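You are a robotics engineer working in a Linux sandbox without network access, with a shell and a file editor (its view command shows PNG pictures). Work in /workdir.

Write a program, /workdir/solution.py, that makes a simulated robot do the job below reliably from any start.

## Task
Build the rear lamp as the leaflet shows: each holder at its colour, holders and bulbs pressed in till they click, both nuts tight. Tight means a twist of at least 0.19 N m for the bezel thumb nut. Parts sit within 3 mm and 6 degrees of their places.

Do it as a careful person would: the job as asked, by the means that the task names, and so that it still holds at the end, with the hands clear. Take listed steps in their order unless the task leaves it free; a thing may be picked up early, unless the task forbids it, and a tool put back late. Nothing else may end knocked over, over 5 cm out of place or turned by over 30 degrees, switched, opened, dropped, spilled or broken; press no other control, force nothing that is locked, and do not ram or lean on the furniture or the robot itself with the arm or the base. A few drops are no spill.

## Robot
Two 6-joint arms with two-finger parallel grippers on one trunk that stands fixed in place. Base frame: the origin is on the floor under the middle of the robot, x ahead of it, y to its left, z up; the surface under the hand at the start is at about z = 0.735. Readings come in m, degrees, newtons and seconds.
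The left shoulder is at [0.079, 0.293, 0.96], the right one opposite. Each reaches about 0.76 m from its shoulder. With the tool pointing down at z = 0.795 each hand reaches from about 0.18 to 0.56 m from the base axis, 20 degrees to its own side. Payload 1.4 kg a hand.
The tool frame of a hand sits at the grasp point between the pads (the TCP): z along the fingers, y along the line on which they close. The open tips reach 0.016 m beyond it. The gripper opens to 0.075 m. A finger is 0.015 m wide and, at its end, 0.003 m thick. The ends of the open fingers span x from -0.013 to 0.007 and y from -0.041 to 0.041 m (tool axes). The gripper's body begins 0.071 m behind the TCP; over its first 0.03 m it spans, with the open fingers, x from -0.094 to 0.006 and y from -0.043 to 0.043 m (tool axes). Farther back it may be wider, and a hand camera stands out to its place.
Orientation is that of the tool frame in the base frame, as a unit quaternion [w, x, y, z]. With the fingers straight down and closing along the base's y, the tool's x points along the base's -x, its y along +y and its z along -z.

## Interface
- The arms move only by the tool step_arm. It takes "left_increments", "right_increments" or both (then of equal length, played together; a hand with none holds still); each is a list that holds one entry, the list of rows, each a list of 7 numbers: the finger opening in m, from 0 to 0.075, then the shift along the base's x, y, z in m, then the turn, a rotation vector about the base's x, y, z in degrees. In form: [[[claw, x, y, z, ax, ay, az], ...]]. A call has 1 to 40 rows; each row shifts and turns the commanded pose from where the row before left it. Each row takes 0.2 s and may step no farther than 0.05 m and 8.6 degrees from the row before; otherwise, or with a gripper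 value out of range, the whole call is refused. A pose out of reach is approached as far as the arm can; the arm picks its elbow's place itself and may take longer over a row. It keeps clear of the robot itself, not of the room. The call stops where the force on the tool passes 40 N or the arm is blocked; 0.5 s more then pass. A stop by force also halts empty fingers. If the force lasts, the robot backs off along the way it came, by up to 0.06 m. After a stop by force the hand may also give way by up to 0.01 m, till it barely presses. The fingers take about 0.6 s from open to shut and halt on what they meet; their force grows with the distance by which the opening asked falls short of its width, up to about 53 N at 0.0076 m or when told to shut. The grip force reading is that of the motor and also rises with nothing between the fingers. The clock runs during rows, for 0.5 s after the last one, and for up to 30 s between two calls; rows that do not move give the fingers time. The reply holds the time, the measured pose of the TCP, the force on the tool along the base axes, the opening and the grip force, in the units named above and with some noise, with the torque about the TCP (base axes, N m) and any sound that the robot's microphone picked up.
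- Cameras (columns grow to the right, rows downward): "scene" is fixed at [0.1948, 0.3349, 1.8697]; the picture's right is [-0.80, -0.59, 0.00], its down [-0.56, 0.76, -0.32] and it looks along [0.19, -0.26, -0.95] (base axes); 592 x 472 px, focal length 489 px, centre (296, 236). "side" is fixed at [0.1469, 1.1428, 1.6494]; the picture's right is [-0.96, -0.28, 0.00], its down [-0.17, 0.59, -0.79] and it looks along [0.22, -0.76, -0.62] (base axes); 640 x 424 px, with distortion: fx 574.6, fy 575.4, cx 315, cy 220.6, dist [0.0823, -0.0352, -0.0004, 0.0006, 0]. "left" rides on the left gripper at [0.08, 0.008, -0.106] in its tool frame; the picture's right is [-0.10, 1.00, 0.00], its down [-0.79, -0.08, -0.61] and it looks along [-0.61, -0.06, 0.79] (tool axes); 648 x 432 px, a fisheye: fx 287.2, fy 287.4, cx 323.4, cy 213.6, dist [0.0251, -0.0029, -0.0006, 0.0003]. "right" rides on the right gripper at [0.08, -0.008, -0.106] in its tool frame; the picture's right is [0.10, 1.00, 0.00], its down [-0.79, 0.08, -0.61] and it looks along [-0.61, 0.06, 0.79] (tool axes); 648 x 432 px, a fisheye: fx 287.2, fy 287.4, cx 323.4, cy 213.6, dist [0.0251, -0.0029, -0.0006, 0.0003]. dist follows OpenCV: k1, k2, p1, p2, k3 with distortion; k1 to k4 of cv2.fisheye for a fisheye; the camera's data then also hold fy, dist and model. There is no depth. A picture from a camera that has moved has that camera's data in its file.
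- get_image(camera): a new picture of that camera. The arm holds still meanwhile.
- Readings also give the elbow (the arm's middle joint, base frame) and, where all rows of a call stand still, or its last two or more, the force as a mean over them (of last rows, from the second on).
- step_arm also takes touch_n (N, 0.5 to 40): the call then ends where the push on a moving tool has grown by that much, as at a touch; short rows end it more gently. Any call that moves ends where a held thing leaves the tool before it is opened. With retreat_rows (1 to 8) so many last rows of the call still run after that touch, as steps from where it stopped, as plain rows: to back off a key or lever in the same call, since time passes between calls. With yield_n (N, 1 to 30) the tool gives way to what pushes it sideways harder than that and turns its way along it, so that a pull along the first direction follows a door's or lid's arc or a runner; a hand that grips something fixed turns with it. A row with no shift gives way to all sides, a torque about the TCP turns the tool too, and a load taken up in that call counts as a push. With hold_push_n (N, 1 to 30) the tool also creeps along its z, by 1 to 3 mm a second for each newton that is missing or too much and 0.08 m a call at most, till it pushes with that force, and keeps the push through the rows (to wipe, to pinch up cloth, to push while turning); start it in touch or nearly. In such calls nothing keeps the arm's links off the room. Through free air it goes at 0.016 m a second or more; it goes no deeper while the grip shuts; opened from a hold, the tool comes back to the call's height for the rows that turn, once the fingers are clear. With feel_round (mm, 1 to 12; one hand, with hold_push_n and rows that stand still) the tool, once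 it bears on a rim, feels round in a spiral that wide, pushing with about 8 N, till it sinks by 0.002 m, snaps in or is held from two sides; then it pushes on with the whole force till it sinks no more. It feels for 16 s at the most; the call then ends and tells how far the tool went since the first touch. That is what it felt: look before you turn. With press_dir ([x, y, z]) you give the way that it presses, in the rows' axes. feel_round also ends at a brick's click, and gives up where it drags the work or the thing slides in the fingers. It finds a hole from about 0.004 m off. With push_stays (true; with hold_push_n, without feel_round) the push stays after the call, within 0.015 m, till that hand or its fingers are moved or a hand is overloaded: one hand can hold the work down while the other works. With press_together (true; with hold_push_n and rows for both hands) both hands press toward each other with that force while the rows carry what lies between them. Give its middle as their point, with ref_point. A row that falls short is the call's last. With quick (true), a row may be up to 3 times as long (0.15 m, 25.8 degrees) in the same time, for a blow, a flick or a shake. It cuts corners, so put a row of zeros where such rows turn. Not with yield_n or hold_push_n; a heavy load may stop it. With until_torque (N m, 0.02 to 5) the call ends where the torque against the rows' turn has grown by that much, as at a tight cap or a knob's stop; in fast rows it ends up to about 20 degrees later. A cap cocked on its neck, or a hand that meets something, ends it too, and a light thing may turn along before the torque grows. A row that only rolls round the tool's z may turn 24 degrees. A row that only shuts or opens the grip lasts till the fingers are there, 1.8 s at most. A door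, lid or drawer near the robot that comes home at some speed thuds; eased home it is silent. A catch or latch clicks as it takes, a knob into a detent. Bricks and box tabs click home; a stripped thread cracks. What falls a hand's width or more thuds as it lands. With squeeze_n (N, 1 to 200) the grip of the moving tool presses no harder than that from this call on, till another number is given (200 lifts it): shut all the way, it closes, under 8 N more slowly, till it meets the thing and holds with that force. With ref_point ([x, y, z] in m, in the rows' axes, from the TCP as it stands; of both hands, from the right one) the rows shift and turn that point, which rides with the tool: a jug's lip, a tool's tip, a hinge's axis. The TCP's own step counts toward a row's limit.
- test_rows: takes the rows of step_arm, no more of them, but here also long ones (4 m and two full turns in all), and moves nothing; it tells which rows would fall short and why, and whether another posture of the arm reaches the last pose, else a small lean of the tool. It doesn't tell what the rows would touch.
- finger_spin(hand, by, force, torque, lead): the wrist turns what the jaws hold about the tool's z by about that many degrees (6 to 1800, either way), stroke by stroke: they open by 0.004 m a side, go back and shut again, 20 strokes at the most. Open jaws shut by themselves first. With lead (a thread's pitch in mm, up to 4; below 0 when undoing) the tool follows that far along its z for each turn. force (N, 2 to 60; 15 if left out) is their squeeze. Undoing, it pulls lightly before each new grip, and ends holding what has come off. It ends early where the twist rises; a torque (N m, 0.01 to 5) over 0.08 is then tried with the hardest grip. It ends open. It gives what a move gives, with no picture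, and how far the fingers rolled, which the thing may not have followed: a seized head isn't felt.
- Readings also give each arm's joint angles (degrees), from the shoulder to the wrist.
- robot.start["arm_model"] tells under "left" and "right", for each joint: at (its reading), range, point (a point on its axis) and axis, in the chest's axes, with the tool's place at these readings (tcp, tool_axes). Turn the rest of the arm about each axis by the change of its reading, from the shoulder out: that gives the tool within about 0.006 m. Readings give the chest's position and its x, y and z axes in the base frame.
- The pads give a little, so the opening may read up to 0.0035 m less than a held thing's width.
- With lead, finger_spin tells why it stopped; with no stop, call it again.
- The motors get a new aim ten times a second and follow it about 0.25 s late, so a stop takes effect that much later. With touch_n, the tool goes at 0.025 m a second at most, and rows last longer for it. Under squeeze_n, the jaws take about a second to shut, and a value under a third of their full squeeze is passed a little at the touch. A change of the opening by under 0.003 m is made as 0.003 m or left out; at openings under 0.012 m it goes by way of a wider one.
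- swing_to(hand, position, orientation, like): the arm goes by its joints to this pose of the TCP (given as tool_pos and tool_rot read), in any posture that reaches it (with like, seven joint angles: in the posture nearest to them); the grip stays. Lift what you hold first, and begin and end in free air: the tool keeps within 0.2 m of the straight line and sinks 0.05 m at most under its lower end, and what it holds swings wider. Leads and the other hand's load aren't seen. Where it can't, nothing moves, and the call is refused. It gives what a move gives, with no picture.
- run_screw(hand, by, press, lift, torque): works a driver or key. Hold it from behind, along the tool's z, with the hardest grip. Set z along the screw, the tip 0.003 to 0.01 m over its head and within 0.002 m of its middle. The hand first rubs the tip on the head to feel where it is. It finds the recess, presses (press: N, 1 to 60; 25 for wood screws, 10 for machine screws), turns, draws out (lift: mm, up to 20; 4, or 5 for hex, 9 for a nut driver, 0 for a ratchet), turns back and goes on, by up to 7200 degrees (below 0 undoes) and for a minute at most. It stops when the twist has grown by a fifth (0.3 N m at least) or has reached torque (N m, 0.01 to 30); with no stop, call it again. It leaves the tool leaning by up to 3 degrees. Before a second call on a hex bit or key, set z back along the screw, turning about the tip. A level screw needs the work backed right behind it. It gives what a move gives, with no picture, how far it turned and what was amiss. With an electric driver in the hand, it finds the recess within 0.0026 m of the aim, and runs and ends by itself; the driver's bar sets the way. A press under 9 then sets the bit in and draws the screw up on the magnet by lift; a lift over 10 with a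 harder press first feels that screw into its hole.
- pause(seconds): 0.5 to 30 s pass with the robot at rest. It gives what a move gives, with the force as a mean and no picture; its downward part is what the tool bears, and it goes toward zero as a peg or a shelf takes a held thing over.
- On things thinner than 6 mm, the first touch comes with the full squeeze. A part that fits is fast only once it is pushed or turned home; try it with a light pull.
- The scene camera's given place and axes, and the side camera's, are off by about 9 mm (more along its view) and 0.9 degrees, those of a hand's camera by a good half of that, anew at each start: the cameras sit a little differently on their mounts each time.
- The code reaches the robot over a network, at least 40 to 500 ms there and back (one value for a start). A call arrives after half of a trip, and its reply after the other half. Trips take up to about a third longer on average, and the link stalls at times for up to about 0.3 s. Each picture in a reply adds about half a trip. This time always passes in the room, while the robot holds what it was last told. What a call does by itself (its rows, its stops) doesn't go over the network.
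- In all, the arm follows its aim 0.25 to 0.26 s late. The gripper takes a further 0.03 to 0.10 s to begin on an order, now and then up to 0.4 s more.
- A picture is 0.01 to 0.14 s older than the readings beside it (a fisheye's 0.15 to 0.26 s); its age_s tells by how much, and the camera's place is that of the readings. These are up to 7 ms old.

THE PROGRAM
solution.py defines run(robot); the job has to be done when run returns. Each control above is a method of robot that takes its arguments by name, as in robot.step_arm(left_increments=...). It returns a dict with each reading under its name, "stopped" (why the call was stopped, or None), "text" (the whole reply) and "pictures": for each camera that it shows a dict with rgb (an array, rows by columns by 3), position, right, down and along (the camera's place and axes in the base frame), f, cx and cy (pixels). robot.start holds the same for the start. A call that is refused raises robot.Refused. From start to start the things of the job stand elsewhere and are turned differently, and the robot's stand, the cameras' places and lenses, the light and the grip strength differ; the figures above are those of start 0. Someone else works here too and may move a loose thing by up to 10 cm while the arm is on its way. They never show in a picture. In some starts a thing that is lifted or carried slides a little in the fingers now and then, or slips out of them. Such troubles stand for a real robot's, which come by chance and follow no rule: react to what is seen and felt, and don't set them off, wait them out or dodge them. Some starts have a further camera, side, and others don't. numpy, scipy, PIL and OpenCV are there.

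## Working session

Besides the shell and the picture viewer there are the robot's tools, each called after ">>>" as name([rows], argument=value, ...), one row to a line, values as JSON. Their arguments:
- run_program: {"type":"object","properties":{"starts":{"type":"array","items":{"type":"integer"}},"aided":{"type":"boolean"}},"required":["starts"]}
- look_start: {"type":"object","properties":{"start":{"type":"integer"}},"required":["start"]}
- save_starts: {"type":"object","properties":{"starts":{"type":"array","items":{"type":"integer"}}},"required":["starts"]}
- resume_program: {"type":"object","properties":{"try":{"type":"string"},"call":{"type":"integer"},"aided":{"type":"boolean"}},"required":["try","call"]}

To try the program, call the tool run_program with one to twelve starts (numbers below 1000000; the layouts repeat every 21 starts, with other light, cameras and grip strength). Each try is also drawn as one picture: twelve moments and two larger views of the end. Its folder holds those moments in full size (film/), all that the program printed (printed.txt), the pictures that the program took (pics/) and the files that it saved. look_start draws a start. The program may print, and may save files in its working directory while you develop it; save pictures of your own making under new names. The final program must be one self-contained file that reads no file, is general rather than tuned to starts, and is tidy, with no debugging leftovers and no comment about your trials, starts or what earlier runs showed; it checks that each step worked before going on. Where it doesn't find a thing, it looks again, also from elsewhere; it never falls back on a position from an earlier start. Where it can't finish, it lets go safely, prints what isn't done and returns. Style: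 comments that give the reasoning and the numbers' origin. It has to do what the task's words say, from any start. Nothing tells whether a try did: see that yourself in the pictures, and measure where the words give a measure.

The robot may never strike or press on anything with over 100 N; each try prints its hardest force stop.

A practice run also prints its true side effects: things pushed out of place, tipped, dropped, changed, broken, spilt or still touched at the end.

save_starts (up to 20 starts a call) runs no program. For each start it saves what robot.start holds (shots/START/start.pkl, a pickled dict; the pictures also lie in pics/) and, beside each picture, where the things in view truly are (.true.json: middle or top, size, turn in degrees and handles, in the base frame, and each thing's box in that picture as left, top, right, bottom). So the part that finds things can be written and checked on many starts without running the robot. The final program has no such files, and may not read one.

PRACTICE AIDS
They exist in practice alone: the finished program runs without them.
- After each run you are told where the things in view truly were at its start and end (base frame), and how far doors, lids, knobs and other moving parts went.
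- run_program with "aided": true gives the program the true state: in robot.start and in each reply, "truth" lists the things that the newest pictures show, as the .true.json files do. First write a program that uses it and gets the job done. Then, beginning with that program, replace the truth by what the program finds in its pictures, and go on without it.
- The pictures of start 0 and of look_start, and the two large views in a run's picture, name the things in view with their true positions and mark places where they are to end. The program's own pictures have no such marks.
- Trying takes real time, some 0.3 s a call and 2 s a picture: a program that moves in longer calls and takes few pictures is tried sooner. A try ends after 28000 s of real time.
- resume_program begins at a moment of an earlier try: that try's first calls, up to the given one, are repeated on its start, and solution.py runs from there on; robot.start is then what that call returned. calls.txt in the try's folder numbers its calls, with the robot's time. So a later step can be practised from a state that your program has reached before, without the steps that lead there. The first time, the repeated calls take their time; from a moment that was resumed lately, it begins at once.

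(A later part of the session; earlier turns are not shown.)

```bash
cd /workdir; ls runs | tail -12; for s in 221 222 224 225 226 227 228 229; do echo "=== $s"; grep -n "TROUBLE\|MOVED\|SEAT\|tighten\|narrow way" runs/035_start$s/out.txt | cut -c1-220; done
```

```text
034_start217
034_start218
034_start219
034_start220
035_start221
035_start222
035_start224
035_start225
035_start226
035_start227
035_start228
035_start229
=== 221
129:[355]    MOVED red bulb holder [0.308, 0.031, 0.76] tilt 0 yaw -151.00
170:[422]    MOVED blue bulb holder [0.308, -0.037, 0.76] tilt 1 yaw -58.00
224:[515] SEAT ('cup', 'grey') -102 1 [-0.42  0.15 -0.54 -0.38  1.18  0.04] 0.58
225:[516]    MOVED reflector cup [0.308, 0.1, 0.768] tilt 0 yaw 130.00
251:[554] SEAT ('cup', 'grey') -34 1 [-0.39 -0.01  0.24 -0.39  1.07  0.05] 0.70
252:[555]    MOVED reflector cup [0.307, 0.032, 0.768] tilt 0 yaw 90.00
278:[592] SEAT ('cup', 'grey') 34 1 [-0.39 -0.05 -0.38 -0.76  1.01  0.08] 0.63
279:[593]    MOVED reflector cup [0.307, -0.036, 0.768] tilt 0 yaw -58.00
305:[635] SEAT ('cup', 'grey') 102 1 [-0.36  0.4  -1.15  0.71  0.63 -0.03] 0.68
306:[636]    MOVED reflector cup [0.308, -0.104, 0.768] tilt 0 yaw -141.00
308:[650] SEAT ('cup', 'grey') -102 6 [-0.09  0.65 -0.53 -0.01  0.2  -0.03] 0.86
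309:[650] SEAT ('cup', 'grey') -34 6 [-0.14  0.01 -0.38 -0.25 -0.55 -0.14] 0.82
310:[650] SEAT ('cup', 'grey') 34 6 [-0.17  0.19 -0.57 -0.6  -0.46  0.18] 0.82
311:[650] SEAT ('cup', 'grey') 102 6 [ 0.1   0.49 -0.36 -0.47  0.36 -0.06] 0.82
339:[690]    MOVED amber flasher bulb [0.308, 0.099, 0.784] tilt 0 yaw 147.00
397:[770]    MOVED clear signal bulb [0.308, -0.037, 0.784] tilt 0 yaw -104.00
457:[862]    MOVED clear signal bulb [0.307, -0.105, 0.784] tilt 1 yaw 27.00
483:[914] SEAT ('lens', 'amber') -102 1 [ 0.67 -0.3   0.38 -0.92 -0.16 -0.04] 0.78
484:[915]    MOVED amber lens [0.309, 0.099, 0.794] tilt 0 yaw 90.00
514:[959] SEAT ('lens', 'red') -34 1 [-0.28  0.36  1.08  1.15  0.08  0.  ] 0.78
515:[960]    MOVED red lens [0.308, 0.031, 0.794] tilt 0 yaw -54.00
539:[996] SEAT ('lens', 'red') 34 1 [-0.4   0.5   0.05 -0.33 -0.13 -0.  ] 0.78
540:[997]    MOVED red lens [0.307, -0.036, 0.794] tilt 0 yaw 88.00
565:[1034] SEAT ('lens', 'clear') 102 1 [ 1.03 -0.67  0.46 -0.5  -0.18  0.04] 0.90
566:[1035]    MOVED clear lens [0.308, -0.104, 0.794] tilt 0 yaw -95.00
568:[1048] SEAT ('lens', 'amber') -102 6 [ 0.93 -0.57 -0.15 -0.51 -0.26 -0.03] 0.81
569:[1048] SEAT ('lens', 'red') -34 6 [ 0.03 -0.92  0.03 -0.54  0.11  0.54] 0.75
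570:[1048] SEAT ('lens', 'red') 34 6 [-0.69  0.78  0.25  0.58  0.52 -0.21] 0.79
571:[1048] SEAT ('lens', 'clear') 102 6 [ 0.87  0.48 -0.19 -0.11 -0.35 -1.17] 0.82
613:[1158] SEAT bezel 0 1 [ 0.25 -0.34 -0.58 -0.62 -0.63  0.23] 0.83
614:[1159]    MOVED lamp bezel [0.308, -0.003, 0.786] tilt 0 yaw 90.00
616:[1172] SEAT bezel 0 6 [ 0.15 -0.38 -0.78  0.    0.65  0.  ] 0.75
682:[1286]    tighten 0.12
683:[1287]    tighten 0.13
684:[1288]    tighten 0.13
685:[1289]    tighten 0.17
686:[1290]    tighten 0.16
687:[1291]    tighten 0.17
688:[1292]    tighten 0.21
689:[1293]    tighten 0.24
690:[1294]    tighten 0.22
691:[1295]    tighten 0.26
695:[1300]    tighten 0.19
696:[1301]    tighten 0.12
697:[1302]    tighten 0.05
698:[1303]    tighten 0.19
699:[1304]    tighten 0.22
700:[1305]    tighten 0.25
701:[1306]    tighten 0.33
702:[1307]    tighten 0.42
703:[1308]    tighten 0.37
704:[1309]    tighten 0.42
707:[1313] SEAT ('nut', 'brass') -162 1 [ 0.26 -0.04  0.03 -0.98 -1.95 -0.04] 0.81
770:[1428]    tighten 0.13
771:[1429]    tighten 0.15
772:[1430]    tighten 0.12
773:[1431]    tighten 0.17
774:[1432]    tighten 0.16
775:[1433]    tighten 0.16
776:[1434]    tighten 0.14
777:[1435]    tighten 0.14
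778:[1436]    tighten 0.16
779:[1437]    tighten 0.14
784:[1443]    tighten 0.10
785:[1444]    tighten 0.21
786:[1445]    tighten 0.22
787:[1446]    tighten 0.23
788:[1447]    tighten 0.26
789:[1448]    tighten 0.23
790:[1449]    tighten 0.19
791:[1450]    tighten 0.22
792:[1451]    tighten 0.29
793:[1452]    tighten 0.26
797:[1457]    tighten 0.27
798:[1458]    tighten 0.28
799:[1459]    tighten 0.26
800:[1460]    tighten 0.36
801:[1461]    tighten 0.24
802:[1462]    tighten 0.30
803:[1463]    tighten 0.29
804:[1464]    tighten 0.27
805:[1465]    tighten 0.33
806:[1466]    tighten 0.31
810:[1471]    tighten 0.17
811:[1472]    tighten 0.38
812:[1473]    tighten 0.34
813:[1474]    tighten 0.32
814:[1475]    tighten 0.39
817:[1479] SEAT ('nut', 'brass') 162 1 [-0.18 -0.08  1.38  1.97  0.42  0.01] 0.81
819:[1494] SEAT ('nut', 'brass') -162 6 [ 0.3  -0.22 -0.89 -0.1   0.8   0.03] 0.58
820:[1494] SEAT ('nut', 'brass') 162 6 [-0.03  0.12 -0.27 -0.87  0.38  0.03] 0.81
=== 222
111:[316]    MOVED red bulb holder [0.306, 0.031, 0.76] tilt 2 yaw -171.00
153:[383]    MOVED blue bulb holder [0.306, -0.038, 0.76] tilt 1 yaw -143.00
206:[476] SEAT ('cup', 'grey') -102 1 [ 0.61 -0.36  0.18 -0.31 -0.92  0.  ] 0.83
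207:[477]    MOVED reflector cup [0.307, 0.098, 0.768] tilt 0 yaw 169.00
234:[512] SEAT ('cup', 'grey') -34 1 [-0.43  0.82 -0.6   2.25  1.29 -0.02] 0.79
235:[513]    MOVED reflector cup [0.306, 0.031, 0.768] tilt 0 yaw -23.00
261:[551] SEAT ('cup', 'grey') 34 1 [-0.47  0.06 -0.35 -0.67  1.23 -0.04] 0.74
262:[552]    MOVED reflector cup [0.305, -0.037, 0.768] tilt 0 yaw 60.00
288:[591] SEAT ('cup', 'grey') 102 1 [-0.51  0.26 -1.11  0.4   0.52 -0.01] 0.73
289:[592]    MOVED reflector cup [0.306, -0.105, 0.768] tilt 0 yaw 91.00
291:[606] SEAT ('cup', 'grey') -102 6 [ 0.47  0.25 -0.36  0.61  0.73  0.03] 0.84
292:[606] SEAT ('cup', 'grey') -34 6 [ 0.05  0.45 -0.18 -0.34 -0.4   0.13] 0.80
293:[606] SEAT ('cup', 'grey') 34 6 [-0.23  0.2  -0.39 -0.71 -0.16  0.41] 0.84
294:[606] SEAT ('cup', 'grey') 102 6 [-0.09  0.37 -0.45 -0.69  0.5  -1.23] 0.84
324:[647]    MOVED amber flasher bulb [0.306, 0.098, 0.784] tilt 0 yaw 68.00
410:[775]    MOVED clear signal bulb [0.306, -0.038, 0.784] tilt 1 yaw 149.00
425:[799] narrow way 8.00
450:[831]    MOVED clear signal bulb [0.306, -0.106, 0.784] tilt 0 yaw 59.00
478:[883] SEAT ('lens', 'amber') -102 1 [ 1.17 -0.3  -0.61 -0.18 -0.82  0.01] 0.73
479:[884]    MOVED amber lens [0.307, 0.098, 0.794] tilt 0 yaw 33.00
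506:[956] SEAT ('lens', 'red') -34 1 [-0.01  0.49  0.08 -0.4  -0.24 -0.  ] 0.79
507:[957]    MOVED red lens [0.306, 0.031, 0.794] tilt 0 yaw 43.00
532:[992] SEAT ('lens', 'red') 34 1 [-0.32  0.08  0.02 -0.47 -0.39 -0.  ] 0.75
533:[993]    MOVED red lens [0.305, -0.037, 0.794] tilt 0 yaw 36.00
557:[1029] SEAT ('lens', 'clear') 102 1 [-0.98 -0.78 -0.73 -1.17  0.42 -0.01] 0.77
558:[1030]    MOVED clear lens [0.305, -0.105, 0.794] tilt 0 yaw -95.00
560:[1043] SEAT ('lens', 'amber') -102 6 [ 1.15 -0.12 -0.02 -0.38 -0.66  0.01] 0.75
561:[1043] SEAT ('lens', 'red') -34 6 [-0.21  0.32 -0.07  0.22  0.69 -0.09] 0.80
562:[1043] SEAT ('lens', 'red') 34 6 [-0.79  0.43  0.11  0.09  0.53  0.07] 0.79
563:[1043] SEAT ('lens', 'clear') 102 6 [-0.67  0.9  -0.47  0.62  0.14 -0.2 ] 0.78
605:[1157] SEAT bezel 0 1 [ 0.11 -0.37 -0.27 -0.1   0.18  0.03] 0.90
606:[1158]    MOVED lamp bezel [0.306, -0.004, 0.786] tilt 0 yaw 90.00
608:[1171] SEAT bezel 0 6 [ 0.24 -0.31  0.35  0.05  0.26 -0.17] 0.56
674:[1294]    tighten 0.22
675:[1295]    tighten 0.12
676:[1296]    tighten 0.20
677:[1297]    tighten 0.16
678:[1298]    tighten 0.19
679:[1299]    tighten 0.23
680:[1300]    tighten 0.19
681:[1301]    tighten 0.22
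682:[1302]    tighten 0.25
683:[1303]    tighten 0.26
687:[1308]    tighten 0.11
688:[1309]    tighten 0.10
689:[1310]    tighten 0.06
690:[1311]    tighten 0.17
691:[1312]    tighten 0.25
692:[1313]    tighten 0.31
693:[1314]    tighten 0.36
694:[1315]    tighten 0.36
695:[1316]    tighten 0.37
698:[1320] SEAT ('nut', 'brass') -162 1 [ 0.51 -0.04 -0.58 -0.64 -1.94 -0.04] 0.82
748:[1407]    tighten 0.07
749:[1408]    tighten 0.19
750:[1409]    tighten 0.26
751:[1410]    tighten 0.19
752:[1411]    tighten 0.28
753:[1412]    tighten 0.26
754:[1413]    tighten 0.26
755:[1414]    tighten 0.24
756:[1415]    tighten 0.26
757:[1416]    tighten 0.31
762:[1422]    tighten 0.22
763:[1423]    tighten 0.24
764:[1424]    tighten 0.29
765:[1425]    tighten 0.30
766:[1426]    tighten 0.29
767:[1427]    tighten 0.34
768:[1428]    tighten 0.26
769:[1429]    tighten 0.34
770:[1430]    tighten 0.30
771:[1431]    tighten 0.26
775:[1436]    tighten 0.18
776:[1437]    tighten 0.32
777:[1438]    tighten 0.30
778:[1439]    tighten 0.29
779:[1440]    tighten 0.36
780:[1441]    tighten 0.29
781:[1442]    tighten 0.44
782:[1443]    tighten 0.39
785:[1447] SEAT ('nut', 'brass') 162 1 [-0.28 -0.15 -0.43 -1.23 -0.28  0.  ] 0.75
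787:[1462] SEAT ('nut', 'brass') -162 6 [ 0.52  0.31 -0.88  0.45 -0.56 -0.01] 0.85
788:[1462] SEAT ('nut', 'brass') 162 6 [ 0.64  0.2  -0.04 -1.72 -1.6   0.01] 0.73
=== 224
102:[276]    MOVED red bulb holder [0.296, 0.036, 0.76] tilt 0 yaw -9.00
160:[373]    MOVED blue bulb holder [0.297, -0.032, 0.76] tilt 1 yaw 14.00
178:[660] TROUBLE no white holder is to be found
197:[945] TROUBLE no white holder is to be found
216:[1226] TROUBLE no white holder is to be found
=== 225
125:[349]    MOVED red bulb holder [0.296, 0.033, 0.76] tilt 1 yaw 91.00
160:[397]    MOVED blue bulb holder [0.296, -0.035, 0.76] tilt 0 yaw 133.00
216:[493] SEAT ('cup', 'grey') -102 1 [-0.1   0.12  0.25 -0.29  0.54  0.03] 0.67
217:[494]    MOVED reflector cup [0.296, 0.101, 0.768] tilt 0 yaw 125.00
244:[529] SEAT ('cup', 'grey') -34 1 [ 0.   -0.36 -0.8  -0.42  0.22  0.01] 0.57
245:[530]    MOVED reflector cup [0.296, 0.033, 0.768] tilt 0 yaw -34.00
273:[568] SEAT ('cup', 'grey') 34 1 [-0.2   0.28  1.39 -0.87  0.87  0.2 ] 0.62
274:[569]    MOVED reflector cup [0.295, -0.035, 0.768] tilt 0 yaw 140.00
301:[609] SEAT ('cup', 'grey') 102 1 [-0.36  0.51  1.22  1.27  0.37  0.04] 0.67
302:[610]    MOVED reflector cup [0.296, -0.103, 0.768] tilt 0 yaw 140.00
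304:[624] SEAT ('cup', 'grey') -102 6 [-0.28  0.4  -0.64  0.17 -0.12  0.63] 0.81
305:[624] SEAT ('cup', 'grey') -34 6 [-0.23  0.01 -0.34 -0.09 -0.29 -0.04] 0.74
306:[624] SEAT ('cup', 'grey') 34 6 [-0.4   0.1  -0.42 -0.36 -0.47  0.57] 0.82
307:[624] SEAT ('cup', 'grey') 102 6 [-0.34  0.4  -0.56 -0.48  0.19 -0.41] 0.81
336:[928] TROUBLE no amber bulb is to be found
338:[929]    MOVED amber flasher bulb [0.343, -0.433, 0.745] tilt 81 yaw -53.00
340:[943] SEAT ('cup', 'grey') -102 6 [-0.21  0.38 -0.6  -0.05 -0.27  0.93] 0.80
341:[943] SEAT ('cup', 'grey') -34 6 [-0.15  0.07 -0.66 -0.1  -0.71 -0.01] 0.76
342:[943] SEAT ('cup', 'grey') 34 6 [-0.42  0.04 -0.5  -0.48 -0.41  0.34] 0.83
343:[943] SEAT ('cup', 'grey') 102 6 [-0.5   0.29 -0.44 -0.59  0.39 -2.55] 0.84
356:[1205] TROUBLE no amber bulb is to be found
359:[1220] SEAT ('cup', 'grey') -102 6 [-0.21  0.25 -0.63 -0.3  -0.31  0.67] 0.79
360:[1220] SEAT ('cup', 'grey') -34 6 [-0.18  0.07 -0.3   0.06 -0.51  0.02] 0.70
361:[1220] SEAT ('cup', 'grey') 34 6 [-0.4  -0.02 -0.4  -0.59 -0.47  0.43] 0.83
362:[1220] SEAT ('cup', 'grey') 102 6 [-0.41  0.39 -0.57 -0.46  0.22 -1.01] 0.83
375:[1492] TROUBLE no amber bulb is to be found
=== 226
148:[426]    MOVED red bulb holder [0.312, 0.034, 0.76] tilt 2 yaw -55.00
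189:[495]    MOVED blue bulb holder [0.312, -0.034, 0.76] tilt 1 yaw 61.00
242:[586] SEAT ('cup', 'grey') -102 1 [-0.41  0.03 -0.01 -0.25  0.73  0.04] 0.69
243:[587]    MOVED reflector cup [0.311, 0.102, 0.768] tilt 0 yaw -52.00
275:[634] SEAT ('cup', 'grey') -34 1 [-0.13  0.45  0.56  1.17 -0.69 -0.  ] 0.70
276:[635]    MOVED reflector cup [0.312, 0.035, 0.768] tilt 0 yaw -129.00
302:[671] SEAT ('cup', 'grey') 34 1 [ 0.33  0.45 -0.38 -0.4   0.16  0.03] 0.81
303:[672]    MOVED reflector cup [0.313, -0.034, 0.768] tilt 0 yaw 23.00
329:[708] SEAT ('cup', 'grey') 102 1 [-0.37  0.52 -0.29  0.28  0.54  0.07] 0.78
330:[709]    MOVED reflector cup [0.313, -0.101, 0.768] tilt 0 yaw -1.00
332:[723] SEAT ('cup', 'grey') -102 6 [-0.35  0.23 -0.51  0.23 -0.06  0.01] 0.83
333:[723] SEAT ('cup', 'grey') -34 6 [ 0.28  0.54 -0.04 -0.19 -0.43  0.02] 0.76
334:[723] SEAT ('cup', 'grey') 34 6 [ 0.32  0.04 -0.51 -0.53  0.23  0.16] 0.85
335:[723] SEAT ('cup', 'grey') 102 6 [-0.24  0.61 -0.5  -0.26  0.36 -0.03] 0.83
347:[960] TROUBLE no amber bulb is to be found
350:[974] SEAT ('cup', 'grey') -102 6 [-0.33  0.16 -0.53 -0.19  0.04 -0.01] 0.81
351:[974] SEAT ('cup', 'grey') -34 6 [ 0.32  0.55 -0.18 -0.5  -0.47  0.14] 0.78
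352:[974] SEAT ('cup', 'grey') 34 6 [ 0.44 -0.05 -0.46 -0.75 -0.21  0.23] 0.85
353:[974] SEAT ('cup', 'grey') 102 6 [-0.28  0.61 -0.27  0.02  0.27 -0.01] 0.82
367:[1241] TROUBLE no amber bulb is to be found
370:[1255] SEAT ('cup', 'grey') -102 6 [-0.39  0.09 -0.58 -0.2   0.1   0.04] 0.80
371:[1255] SEAT ('cup', 'grey') -34 6 [ 0.26  0.58 -0.24 -0.33  0.18  0.25] 0.79
372:[1255] SEAT ('cup', 'grey') 34 6 [ 0.38 -0.09 -0.49 -0.78  0.58  0.07] 0.82
373:[1255] SEAT ('cup', 'grey') 102 6 [ 0.    0.34 -0.36 -0.42  0.05  0.07] 0.77
461:[1623]    MOVED amber flasher bulb [0.311, 0.102, 0.784] tilt 0 yaw -142.00
600:[1830]    MOVED clear signal bulb [0.312, -0.033, 0.784] tilt 1 yaw 165.00
651:[1909] TROUBLE a move was stopped (stopped in row 5 (right hand): the held thing left the tool; the commanded pose is now the measured one)
653:[1910]    MOVED clear signal bulb [0.309, -0.101, 0.786] tilt 8 yaw -124.00
658:[1959] TROUBLE the fingers cannot get at the clear bulb
660:[1960]    MOVED clear signal bulb [0.312, -0.101, 0.785] tilt 3 yaw -126.00
702:[2271] TROUBLE the thing has slipped in the fingers
704:[2272]    MOVED rear lamp housing [0.3, 0.013, 0.771] tilt 0 yaw -93.00
705:[2272]    MOVED reflector cup [0.294, -0.089, 0.768] tilt 0 yaw -6.00
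706:[2272]    MOVED reflector cup [0.301, 0.047, 0.768] tilt 0 yaw -135.00
707:[2272]    MOVED reflector cup [0.297, -0.02, 0.768] tilt 0 yaw 19.00
708:[2272]    MOVED reflector cup [0.305, 0.115, 0.768] tilt 0 yaw -56.00
709:[2272]    MOVED orange bulb holder [0.306, 0.115, 0.76] tilt 0 yaw 7.00
710:[2272]    MOVED amber flasher bulb [0.306, 0.115, 0.784] tilt 0 yaw -146.00
711:[2272]    MOVED red bulb holder [0.302, 0.047, 0.76] tilt 1 yaw -59.00
712:[2272]    MOVED clear signal bulb [0.309, -0.083, 0.825] tilt 21 yaw 84.00
713:[2272]    MOVED blue bulb holder [0.298, -0.021, 0.76] tilt 0 yaw 57.00
714:[2272]    MOVED clear signal bulb [0.298, -0.021, 0.784] tilt 0 yaw 161.00
764:[2379]    MOVED clear signal bulb [0.294, -0.089, 0.784] tilt 0 yaw -100.00
798:[2435] SEAT ('lens', 'amber') -102 1 [ 0.11 -0.62  0.75 -0.84  1.08 -0.07] 0.64
799:[2436]    MOVED amber lens [0.306, 0.114, 0.794] tilt 0 yaw 153.00
826:[2473] SEAT ('lens', 'red') -34 1 [-0.21  0.38 -0.12  0.32 -0.52  0.08] 0.79
827:[2474]    MOVED red lens [0.301, 0.047, 0.794] tilt 0 yaw -139.00
853:[2509] SEAT ('lens', 'red') 34 1 [ 0.06  0.26  0.52 -0.02 -0.19  0.02] 0.75
854:[2510]    MOVED red lens [0.298, -0.021, 0.794] tilt 0 yaw -30.00
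881:[2547] SEAT ('lens', 'clear') 102 1 [ 0.93  0.27  0.02 -0.32  0.1   0.  ] 0.88
882:[2548]    MOVED red lens [0.294, -0.024, 0.796] tilt 9 yaw -35.00
883:[2548]    MOVED clear lens [0.295, -0.088, 0.794] tilt 0 yaw 69.00
889:[2561] SEAT ('lens', 'amber') -102 6 [ 0.19 -0.69  0.01  0.02 -0.07 -0.14] 0.79
890:[2561] SEAT ('lens', 'red') -34 6 [-0.64  0.16 -0.01  0.24  0.58  0.13] 0.79
891:[2561] SEAT ('lens', 'red') 34 6 [ 0.17  0.02  1.7   0.81 -1.07  0.11] 0.24
892:[2561] TROUBLE a lens does not sit right
898:[2576] SEAT ('lens', 'amber') -102 6 [ 0.22 -0.76 -0.02 -0.15 -0.07  0.3 ] 0.80
899:[2576] SEAT ('lens', 'red') -34 6 [-0.69  0.11 -0.1   0.03  0.88 -0.09] 0.78
900:[2576] SEAT ('lens', 'clear') 102 6 [ 1.3   0.43 -0.16  0.42 -0.78  0.03] 0.59
927:[2637] SEAT ('lens', 'red') 34 1 [-0.16 -0.39  0.13 -0.68  0.15 -0.06] 0.80
932:[2652] SEAT ('lens', 'amber') -102 6 [ 0.17 -0.91  0.   -0.26 -0.01  0.06] 0.81
933:[2652] SEAT ('lens', 'red') -34 6 [-0.65  0.17 -0.02  0.12  0.69  0.03] 0.79
934:[2652] SEAT ('lens', 'red') 34 6 [-0.13 -0.31 -0.07 -0.38  0.36  0.32] 0.83
935:[2652] SEAT ('lens', 'clear') 102 6 [ 1.51  0.28 -0.03 -0.19 -1.06  0.04] 0.81
978:[2755] SEAT bezel 0 1 [-0.35 -0.13 -1.8   0.57 -0.65 -0.09] 0.81
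979:[2756]    MOVED lamp bezel [0.299, 0.013, 0.786] tilt 0 yaw -93.00
984:[2770] SEAT bezel 0 6 [-0.29 -0.01 -0.59 -0.04  0.08  0.04] 0.65
1027:[2837]    tighten 0.01
1028:[2838]    tighten 0.01
1029:[2839]    tighten 0.01
1030:[2840]    tighten 0.02
1031:[2841]    tighten -0.01
1032:[2842]    tighten 0.00
1033:[2843]    tighten -0.02
1034:[2844]    tighten 0.01
1035:[2845]    tighten 0.03
1036:[2846]    tighten 0.07
1065:[2900]    tighten 0.07
1066:[2901]    tighten 0.13
1067:[2902]    tighten 0.15
1068:[2903]    tighten 0.22
1069:[2904]    tighten 0.20
1070:[2905]    tighten 0.21
1071:[2906]    tighten 0.25
1072:[2907]    tighten 0.28
1073:[2908]    tighten 0.30
1074:[2909]    tighten 0.32
1078:[2914]    tighten 0.16
1079:[2915]    tighten 0.07
1080:[2916]    tighten 0.15
1081:[2917]    tighten 0.23
1082:[2918]    tighten 0.37
1083:[2919]    tighten 0.36
1084:[2920]    tighten 0.38
1087:[2924] SEAT ('nut', 'brass') -162 1 [-0.14  0.39 -0.99  0.64  1.11 -0.01] 0.85
1151:[3037]    tighten 0.13
1152:[3038]    tighten 0.19
1153:[3039]    tighten 0.20
1154:[3040]    tighten 0.26
1155:[3041]    tighten 0.21
1156:[3042]    tighten 0.22
1157:[3043]    tighten 0.20
1158:[3044]    tighten 0.24
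1159:[3045]    tighten 0.23
1160:[3046]    tighten 0.19
1164:[3051]    tighten 0.16
1165:[3052]    tighten 0.21
1166:[3053]    tighten 0.21
1167:[3054]    tighten 0.18
1168:[3055]    tighten 0.10
1169:[3056]    tighten 0.17
1170:[3057]    tighten 0.24
1171:[3058]    tighten 0.20
1172:[3059]    tighten 0.26
1173:[3060]    tighten 0.27
1177:[3065]    tighten 0.21
1178:[3066]    tighten 0.26
1179:[3067]    tighten 0.31
1180:[3068]    tighten 0.30
1181:[3069]    tighten 0.31
1182:[3070]    tighten 0.30
1183:[3071]    tighten 0.31
1184:[3072]    tighten 0.33
1185:[3073]    tighten 0.33
1186:[3074]    tighten 0.36
1190:[3079]    tighten 0.21
1191:[3080]    tighten 0.34
1192:[3081]    tighten 0.35
1193:[3082]    tighten 0.52
1196:[3086] SEAT ('nut', 'brass') 162 1 [ 0.39 -0.    0.23 -0.26 -0.53  0.06] 0.85
1198:[3101] SEAT ('nut', 'brass') -162 6 [ 0.08 -0.07 -0.63  0.56 -0.16  0.  ] 0.71
1199:[3101] SEAT ('nut', 'brass') 162 6 [ 0.38  0.62  0.06 -1.11  0.19  0.03] 0.83
=== 227
97:[301]    MOVED red bulb holder [0.304, 0.028, 0.76] tilt 0 yaw -28.00
139:[368]    MOVED blue bulb holder [0.304, -0.04, 0.76] tilt 1 yaw -15.00
191:[459] SEAT ('cup', 'grey') -102 1 [-0.59  0.   -0.23 -0.78  0.6   0.02] 0.68
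192:[460]    MOVED reflector cup [0.304, 0.096, 0.768] tilt 0 yaw 132.00
220:[496] SEAT ('cup', 'grey') -34 1 [-0.08 -0.14  0.69 -0.18  0.48  0.01] 0.68
221:[497]    MOVED reflector cup [0.303, 0.027, 0.768] tilt 0 yaw 30.00
254:[541] SEAT ('cup', 'grey') 34 1 [ 0.43  0.27 -0.42 -0.74  0.48  0.06] 0.72
255:[542]    MOVED reflector cup [0.304, -0.04, 0.768] tilt 0 yaw -55.00
282:[578] SEAT ('cup', 'grey') 102 1 [-0.48  0.31 -0.32  0.95  1.3   0.02] 0.74
283:[579]    MOVED reflector cup [0.302, -0.108, 0.768] tilt 0 yaw -159.00
285:[593] SEAT ('cup', 'grey') -102 6 [-0.37  0.3  -0.65 -0.04 -0.33  0.38] 0.85
286:[593] SEAT ('cup', 'grey') -34 6 [-0.15 -0.3  -0.51 -0.14 -0.71 -0.04] 0.81
287:[593] SEAT ('cup', 'grey') 34 6 [ 0.68  0.07 -0.56 -0.29 -0.02 -0.47] 0.83
288:[593] SEAT ('cup', 'grey') 102 6 [-0.32  0.1  -0.47 -0.33  0.21 -1.84] 0.83
299:[852] TROUBLE no amber bulb is to be found
302:[866] SEAT ('cup', 'grey') -102 6 [-0.45  0.23 -0.36  0.05 -0.17  0.45] 0.74
303:[866] SEAT ('cup', 'grey') -34 6 [-0.18 -0.4  -0.55 -0.   -0.84 -0.15] 0.83
304:[866] SEAT ('cup', 'grey') 34 6 [ 0.67  0.09 -0.59 -0.46  0.12 -0.5 ] 0.84
305:[866] SEAT ('cup', 'grey') 102 6 [-0.32  0.19 -0.46 -0.21  0.27  0.  ] 0.84
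317:[1155] TROUBLE no amber bulb is to be found
320:[1169] SEAT ('cup', 'grey') -102 6 [-0.37  0.3  -0.64 -0.13 -0.23  0.97] 0.85
321:[1169] SEAT ('cup', 'grey') -34 6 [-0.07 -0.36 -0.83 -0.27 -0.89  0.08] 0.82
322:[1169] SEAT ('cup', 'grey') 34 6 [ 0.66 -0.01 -0.5  -0.55  0.08  0.18] 0.83
323:[1169] SEAT ('cup', 'grey') 102 6 [-0.31  0.26 -0.4  -0.06  0.12  0.01] 0.80
335:[1456] TROUBLE no amber bulb is to be found
=== 228
101:[328] narrow way 8.00
141:[388]    MOVED red bulb holder [0.294, 0.034, 0.76] tilt 1 yaw -157.00
159:[424] narrow way 8.00
198:[486]    MOVED blue bulb holder [0.294, -0.034, 0.76] tilt 0 yaw 75.00
257:[583] SEAT ('cup', 'grey') -102 1 [-0.09  0.6  -0.48 -0.45  0.42  0.  ] 0.64
258:[584]    MOVED reflector cup [0.294, 0.103, 0.768] tilt 0 yaw -44.00
284:[619] SEAT ('cup', 'grey') -34 1 [ 0.17  0.52 -0.13  1.01 -0.34 -0.09] 0.62
285:[620]    MOVED reflector cup [0.294, 0.035, 0.768] tilt 0 yaw -133.00
317:[666] SEAT ('cup', 'grey') 34 1 [ 0.1   0.05  0.93 -0.26 -0.7   0.02] 0.70
318:[667]    MOVED reflector cup [0.295, -0.033, 0.768] tilt 0 yaw 105.00
344:[704] SEAT ('cup', 'grey') 102 1 [-0.55 -0.04 -0.57 -0.77  0.17 -0.02] 0.68
345:[705]    MOVED reflector cup [0.294, -0.102, 0.768] tilt 0 yaw -157.00
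347:[719] SEAT ('cup', 'grey') -102 6 [ 0.09  0.9  -0.29  0.56 -0.13 -0.09] 0.74
348:[719] SEAT ('cup', 'grey') -34 6 [ 0.32  0.47 -0.31 -0.14 -0.49 -0.16] 0.73
349:[719] SEAT ('cup', 'grey') 34 6 [ 0.54  0.23 -0.49 -0.47  0.18  0.09] 0.83
350:[719] SEAT ('cup', 'grey') 102 6 [-0.36  0.04 -0.63 -0.24  0.26 -0.01] 0.82
399:[783]    MOVED amber flasher bulb [0.294, 0.102, 0.784] tilt 1 yaw -5.00
467:[882]    MOVED clear signal bulb [0.294, -0.034, 0.784] tilt 0 yaw 20.00
514:[936]    MOVED clear signal bulb [0.295, -0.102, 0.784] tilt 0 yaw 143.00
547:[996] SEAT ('lens', 'amber') -102 1 [-0.26  0.64 -0.29  0.66  0.47 -0.45] 0.67
548:[997]    MOVED amber lens [0.293, 0.102, 0.794] tilt 0 yaw -20.00
573:[1032] SEAT ('lens', 'red') -34 1 [-0.41  0.52  0.48  0.47 -0.35  0.02] 0.75
574:[1033]    MOVED red lens [0.293, 0.034, 0.794] tilt 0 yaw 91.00
598:[1068] SEAT ('lens', 'red') 34 1 [-0.35  0.02  1.   -0.7   0.32  0.04] 0.64
599:[1069]    MOVED red lens [0.295, -0.035, 0.794] tilt 0 yaw -169.00
623:[1106] SEAT ('lens', 'clear') 102 1 [-1.21  0.67  0.36  0.1   1.32 -0.04] 0.71
624:[1107]    MOVED clear lens [0.294, -0.101, 0.794] tilt 0 yaw -154.00
626:[1118] SEAT ('lens', 'amber') -102 5 [-0.43  0.26 -0.53  0.06  0.4  -0.02] 0.73
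627:[1118] SEAT ('lens', 'red') -34 5 [-0.94  0.4  -0.34  0.2   0.73  0.63] 0.72
628:[1118] SEAT ('lens', 'red') 34 5 [ 0.22 -0.72 -0.39 -0.38  0.35 -0.11] 0.68
629:[1118] SEAT ('lens', 'clear') 102 5 [-0.34 -0.15 -0.84 -0.43  0.47 -0.02] 0.72
673:[1230] SEAT bezel 0 1 [-0.13  0.11 -1.75 -0.99 -0.63  0.17] 0.70
674:[1231]    MOVED lamp bezel [0.294, 0.001, 0.786] tilt 0 yaw 90.00
676:[1244] SEAT bezel 0 6 [-0.35  0.3  -0.94 -0.11  0.4  -0.02] 0.67
743:[1360]    tighten 0.09
744:[1361]    tighten 0.14
745:[1362]    tighten 0.11
746:[1363]    tighten 0.15
747:[1364]    tighten 0.15
748:[1365]    tighten 0.20
749:[1366]    tighten 0.22
750:[1367]    tighten 0.23
751:[1368]    tighten 0.21
752:[1369]    tighten 0.28
756:[1374]    tighten 0.18
757:[1375]    tighten 0.21
758:[1376]    tighten 0.23
759:[1377]    tighten 0.29
760:[1378]    tighten 0.29
761:[1379]    tighten 0.39
762:[1380]    tighten 0.43
763:[1381]    tighten 0.41
766:[1385] SEAT ('nut', 'brass') -162 1 [ 0.01  0.13 -0.31 -0.03  0.26  0.02] 0.76
817:[1475]    tighten 0.14
818:[1476]    tighten 0.20
819:[1477]    tighten 0.20
820:[1478]    tighten 0.25
821:[1479]    tighten 0.20
822:[1480]    tighten 0.29
823:[1481]    tighten 0.35
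824:[1482]    tighten 0.24
825:[1483]    tighten 0.21
826:[1484]    tighten 0.27
830:[1489]    tighten 0.22
831:[1490]    tighten 0.32
832:[1491]    tighten 0.27
833:[1492]    tighten 0.24
834:[1493]    tighten 0.28
835:[1494]    tighten 0.33
836:[1495]    tighten 0.29
837:[1496]    tighten 0.30
838:[1497]    tighten 0.35
839:[1498]    tighten 0.36
842:[1502] SEAT ('nut', 'brass') 162 1 [-0.28 -0.07  0.7   0.13 -0.2  -0.02] 0.73
844:[1517] SEAT ('nut', 'brass') -162 6 [ 0.66  0.37 -1.16  0.4  -0.1  -0.05] 0.86
845:[1517] SEAT ('nut', 'brass') 162 6 [ 0.11 -0.22 -0.19 -0.93  0.65  0.03] 0.75
=== 229
115:[310]    MOVED red bulb holder [0.305, 0.033, 0.76] tilt 1 yaw 73.00
160:[383]    MOVED blue bulb holder [0.304, -0.035, 0.76] tilt 0 yaw 101.00
214:[476] SEAT ('cup', 'grey') -102 1 [ 0.27  0.36  0.46 -0.27 -0.23  0.15] 0.61
215:[477]    MOVED reflector cup [0.304, 0.101, 0.768] tilt 0 yaw -52.00
241:[515] SEAT ('cup', 'grey') -34 1 [ 0.43 -0.01  0.43  0.   -0.    0.04] 0.60
242:[516]    MOVED reflector cup [0.304, 0.033, 0.768] tilt 0 yaw 74.00
269:[554] SEAT ('cup', 'grey') 34 1 [ 0.24  0.64 -0.71  1.8  -0.55  0.01] 0.74
270:[555]    MOVED reflector cup [0.304, -0.034, 0.768] tilt 0 yaw 70.00
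296:[595] SEAT ('cup', 'grey') 102 1 [-0.71  0.35 -1.03  1.51  0.38 -0.  ] 0.63
297:[596]    MOVED reflector cup [0.304, -0.102, 0.768] tilt 0 yaw -89.00
299:[610] SEAT ('cup', 'grey') -102 6 [-0.29  0.49 -0.63 -0.25 -0.45 -0.01] 0.81
300:[610] SEAT ('cup', 'grey') -34 6 [-0.07 -0.23 -0.68 -0.44 -0.22  0.19] 0.82
301:[610] SEAT ('cup', 'grey') 34 6 [-0.13  0.42 -0.31 -0.32 -0.27 -0.1 ] 0.77
302:[610] SEAT ('cup', 'grey') 102 6 [-0.29  0.35 -0.18 -0.39  0.43 -0.03] 0.78
354:[690]    MOVED amber flasher bulb [0.305, 0.101, 0.784] tilt 0 yaw -171.00
442:[827]    MOVED clear signal bulb [0.304, -0.035, 0.784] tilt 0 yaw 36.00
480:[881]    MOVED clear signal bulb [0.304, -0.103, 0.784] tilt 0 yaw 98.00
506:[932] SEAT ('lens', 'amber') -102 1 [-0.84  0.65  0.04 -0.97  1.6   0.  ] 0.72
507:[933]    MOVED amber lens [0.305, 0.102, 0.794] tilt 0 yaw 91.00
533:[968] SEAT ('lens', 'red') -34 1 [-0.51  0.6  -0.26  0.09 -0.54  0.02] 0.73
534:[969]    MOVED red lens [0.304, 0.033, 0.794] tilt 0 yaw -177.00
566:[1011] SEAT ('lens', 'red') 34 1 [-0.62  0.21  1.11 -0.66  0.6   0.  ] 0.66
567:[1012]    MOVED red lens [0.305, -0.034, 0.794] tilt 0 yaw -14.00
593:[1048] SEAT ('lens', 'clear') 102 1 [-0.18  0.12 -0.62 -0.19  0.04 -0.  ] 0.79
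594:[1049]    MOVED clear lens [0.304, -0.102, 0.794] tilt 0 yaw 116.00
596:[1062] SEAT ('lens', 'amber') -102 6 [-0.27  0.81  0.03  0.08  0.21  0.04] 0.79
597:[1062] SEAT ('lens', 'red') -34 6 [-0.74  0.14 -0.1  -0.32  0.47 -0.09] 0.67
598:[1062] SEAT ('lens', 'red') 34 6 [ 0.42  0.83  0.01 -0.28  0.56  0.14] 0.71
599:[1062] SEAT ('lens', 'clear') 102 6 [-0.11  0.03 -0.94 -1.51  0.34 -0.3 ] 0.62
641:[1171] SEAT bezel 0 1 [-0.13 -0.6  -0.87  0.06  0.02 -0.46] 0.89
642:[1172]    MOVED lamp bezel [0.305, -0.002, 0.786] tilt 0 yaw 89.00
644:[1186] SEAT bezel 0 6 [-0.14 -0.43 -0.72 -0.05  0.46 -0.17] 0.80
711:[1302]    tighten 0.15
712:[1303]    tighten 0.13
713:[1304]    tighten 0.11
714:[1305]    tighten 0.13
715:[1306]    tighten 0.17
716:[1307]    tighten 0.15
717:[1308]    tighten 0.22
718:[1309]    tighten 0.21
719:[1310]    tighten 0.21
720:[1311]    tighten 0.28
724:[1316]    tighten 0.21
725:[1317]    tighten 0.30
726:[1318]    tighten 0.39
727:[1319]    tighten 0.38
728:[1320]    tighten 0.40
731:[1324] SEAT ('nut', 'brass') -162 1 [-0.35  0.17 -0.11  0.04  0.62  0.04] 0.88
734:[1334] TROUBLE the fingers cannot get at the brass nut
737:[1349] SEAT ('nut', 'brass') -162 6 [ 0.47  0.19 -0.83  0.62 -0.24 -0.01] 0.71
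741:[1381] TROUBLE the fingers cannot get at the brass nut
744:[1396] SEAT ('nut', 'brass') -162 6 [ 0.21 -0.03 -0.63  0.4  -0.05 -0.04] 0.74
748:[1428] TROUBLE the fingers cannot get at the brass nut
751:[1443] SEAT ('nut', 'brass') -162 6 [ 0.19 -0.33 -0.41 -0.    0.07 -0.02] 0.75
755:[1475] TROUBLE the fingers cannot get at the brass nut
758:[1490] SEAT ('nut', 'brass') -162 6 [-0.01 -0.26 -0.53  0.2  -0.25 -0.05] 0.70
762:[1522] TROUBLE the fingers cannot get at the brass nut
765:[1537] SEAT ('nut', 'brass') -162 6 [ 0.23  0.15 -0.79 -0.15  0.13  0.02] 0.70
769:[1569] TROUBLE the fingers cannot get at the brass nut
772:[1584] SEAT ('nut', 'brass') -162 6 [ 0.01  0.12 -1.22 -0.52  0.49 -0.03] 0.80
776:[1616] TROUBLE the fingers cannot get at the brass nut
```

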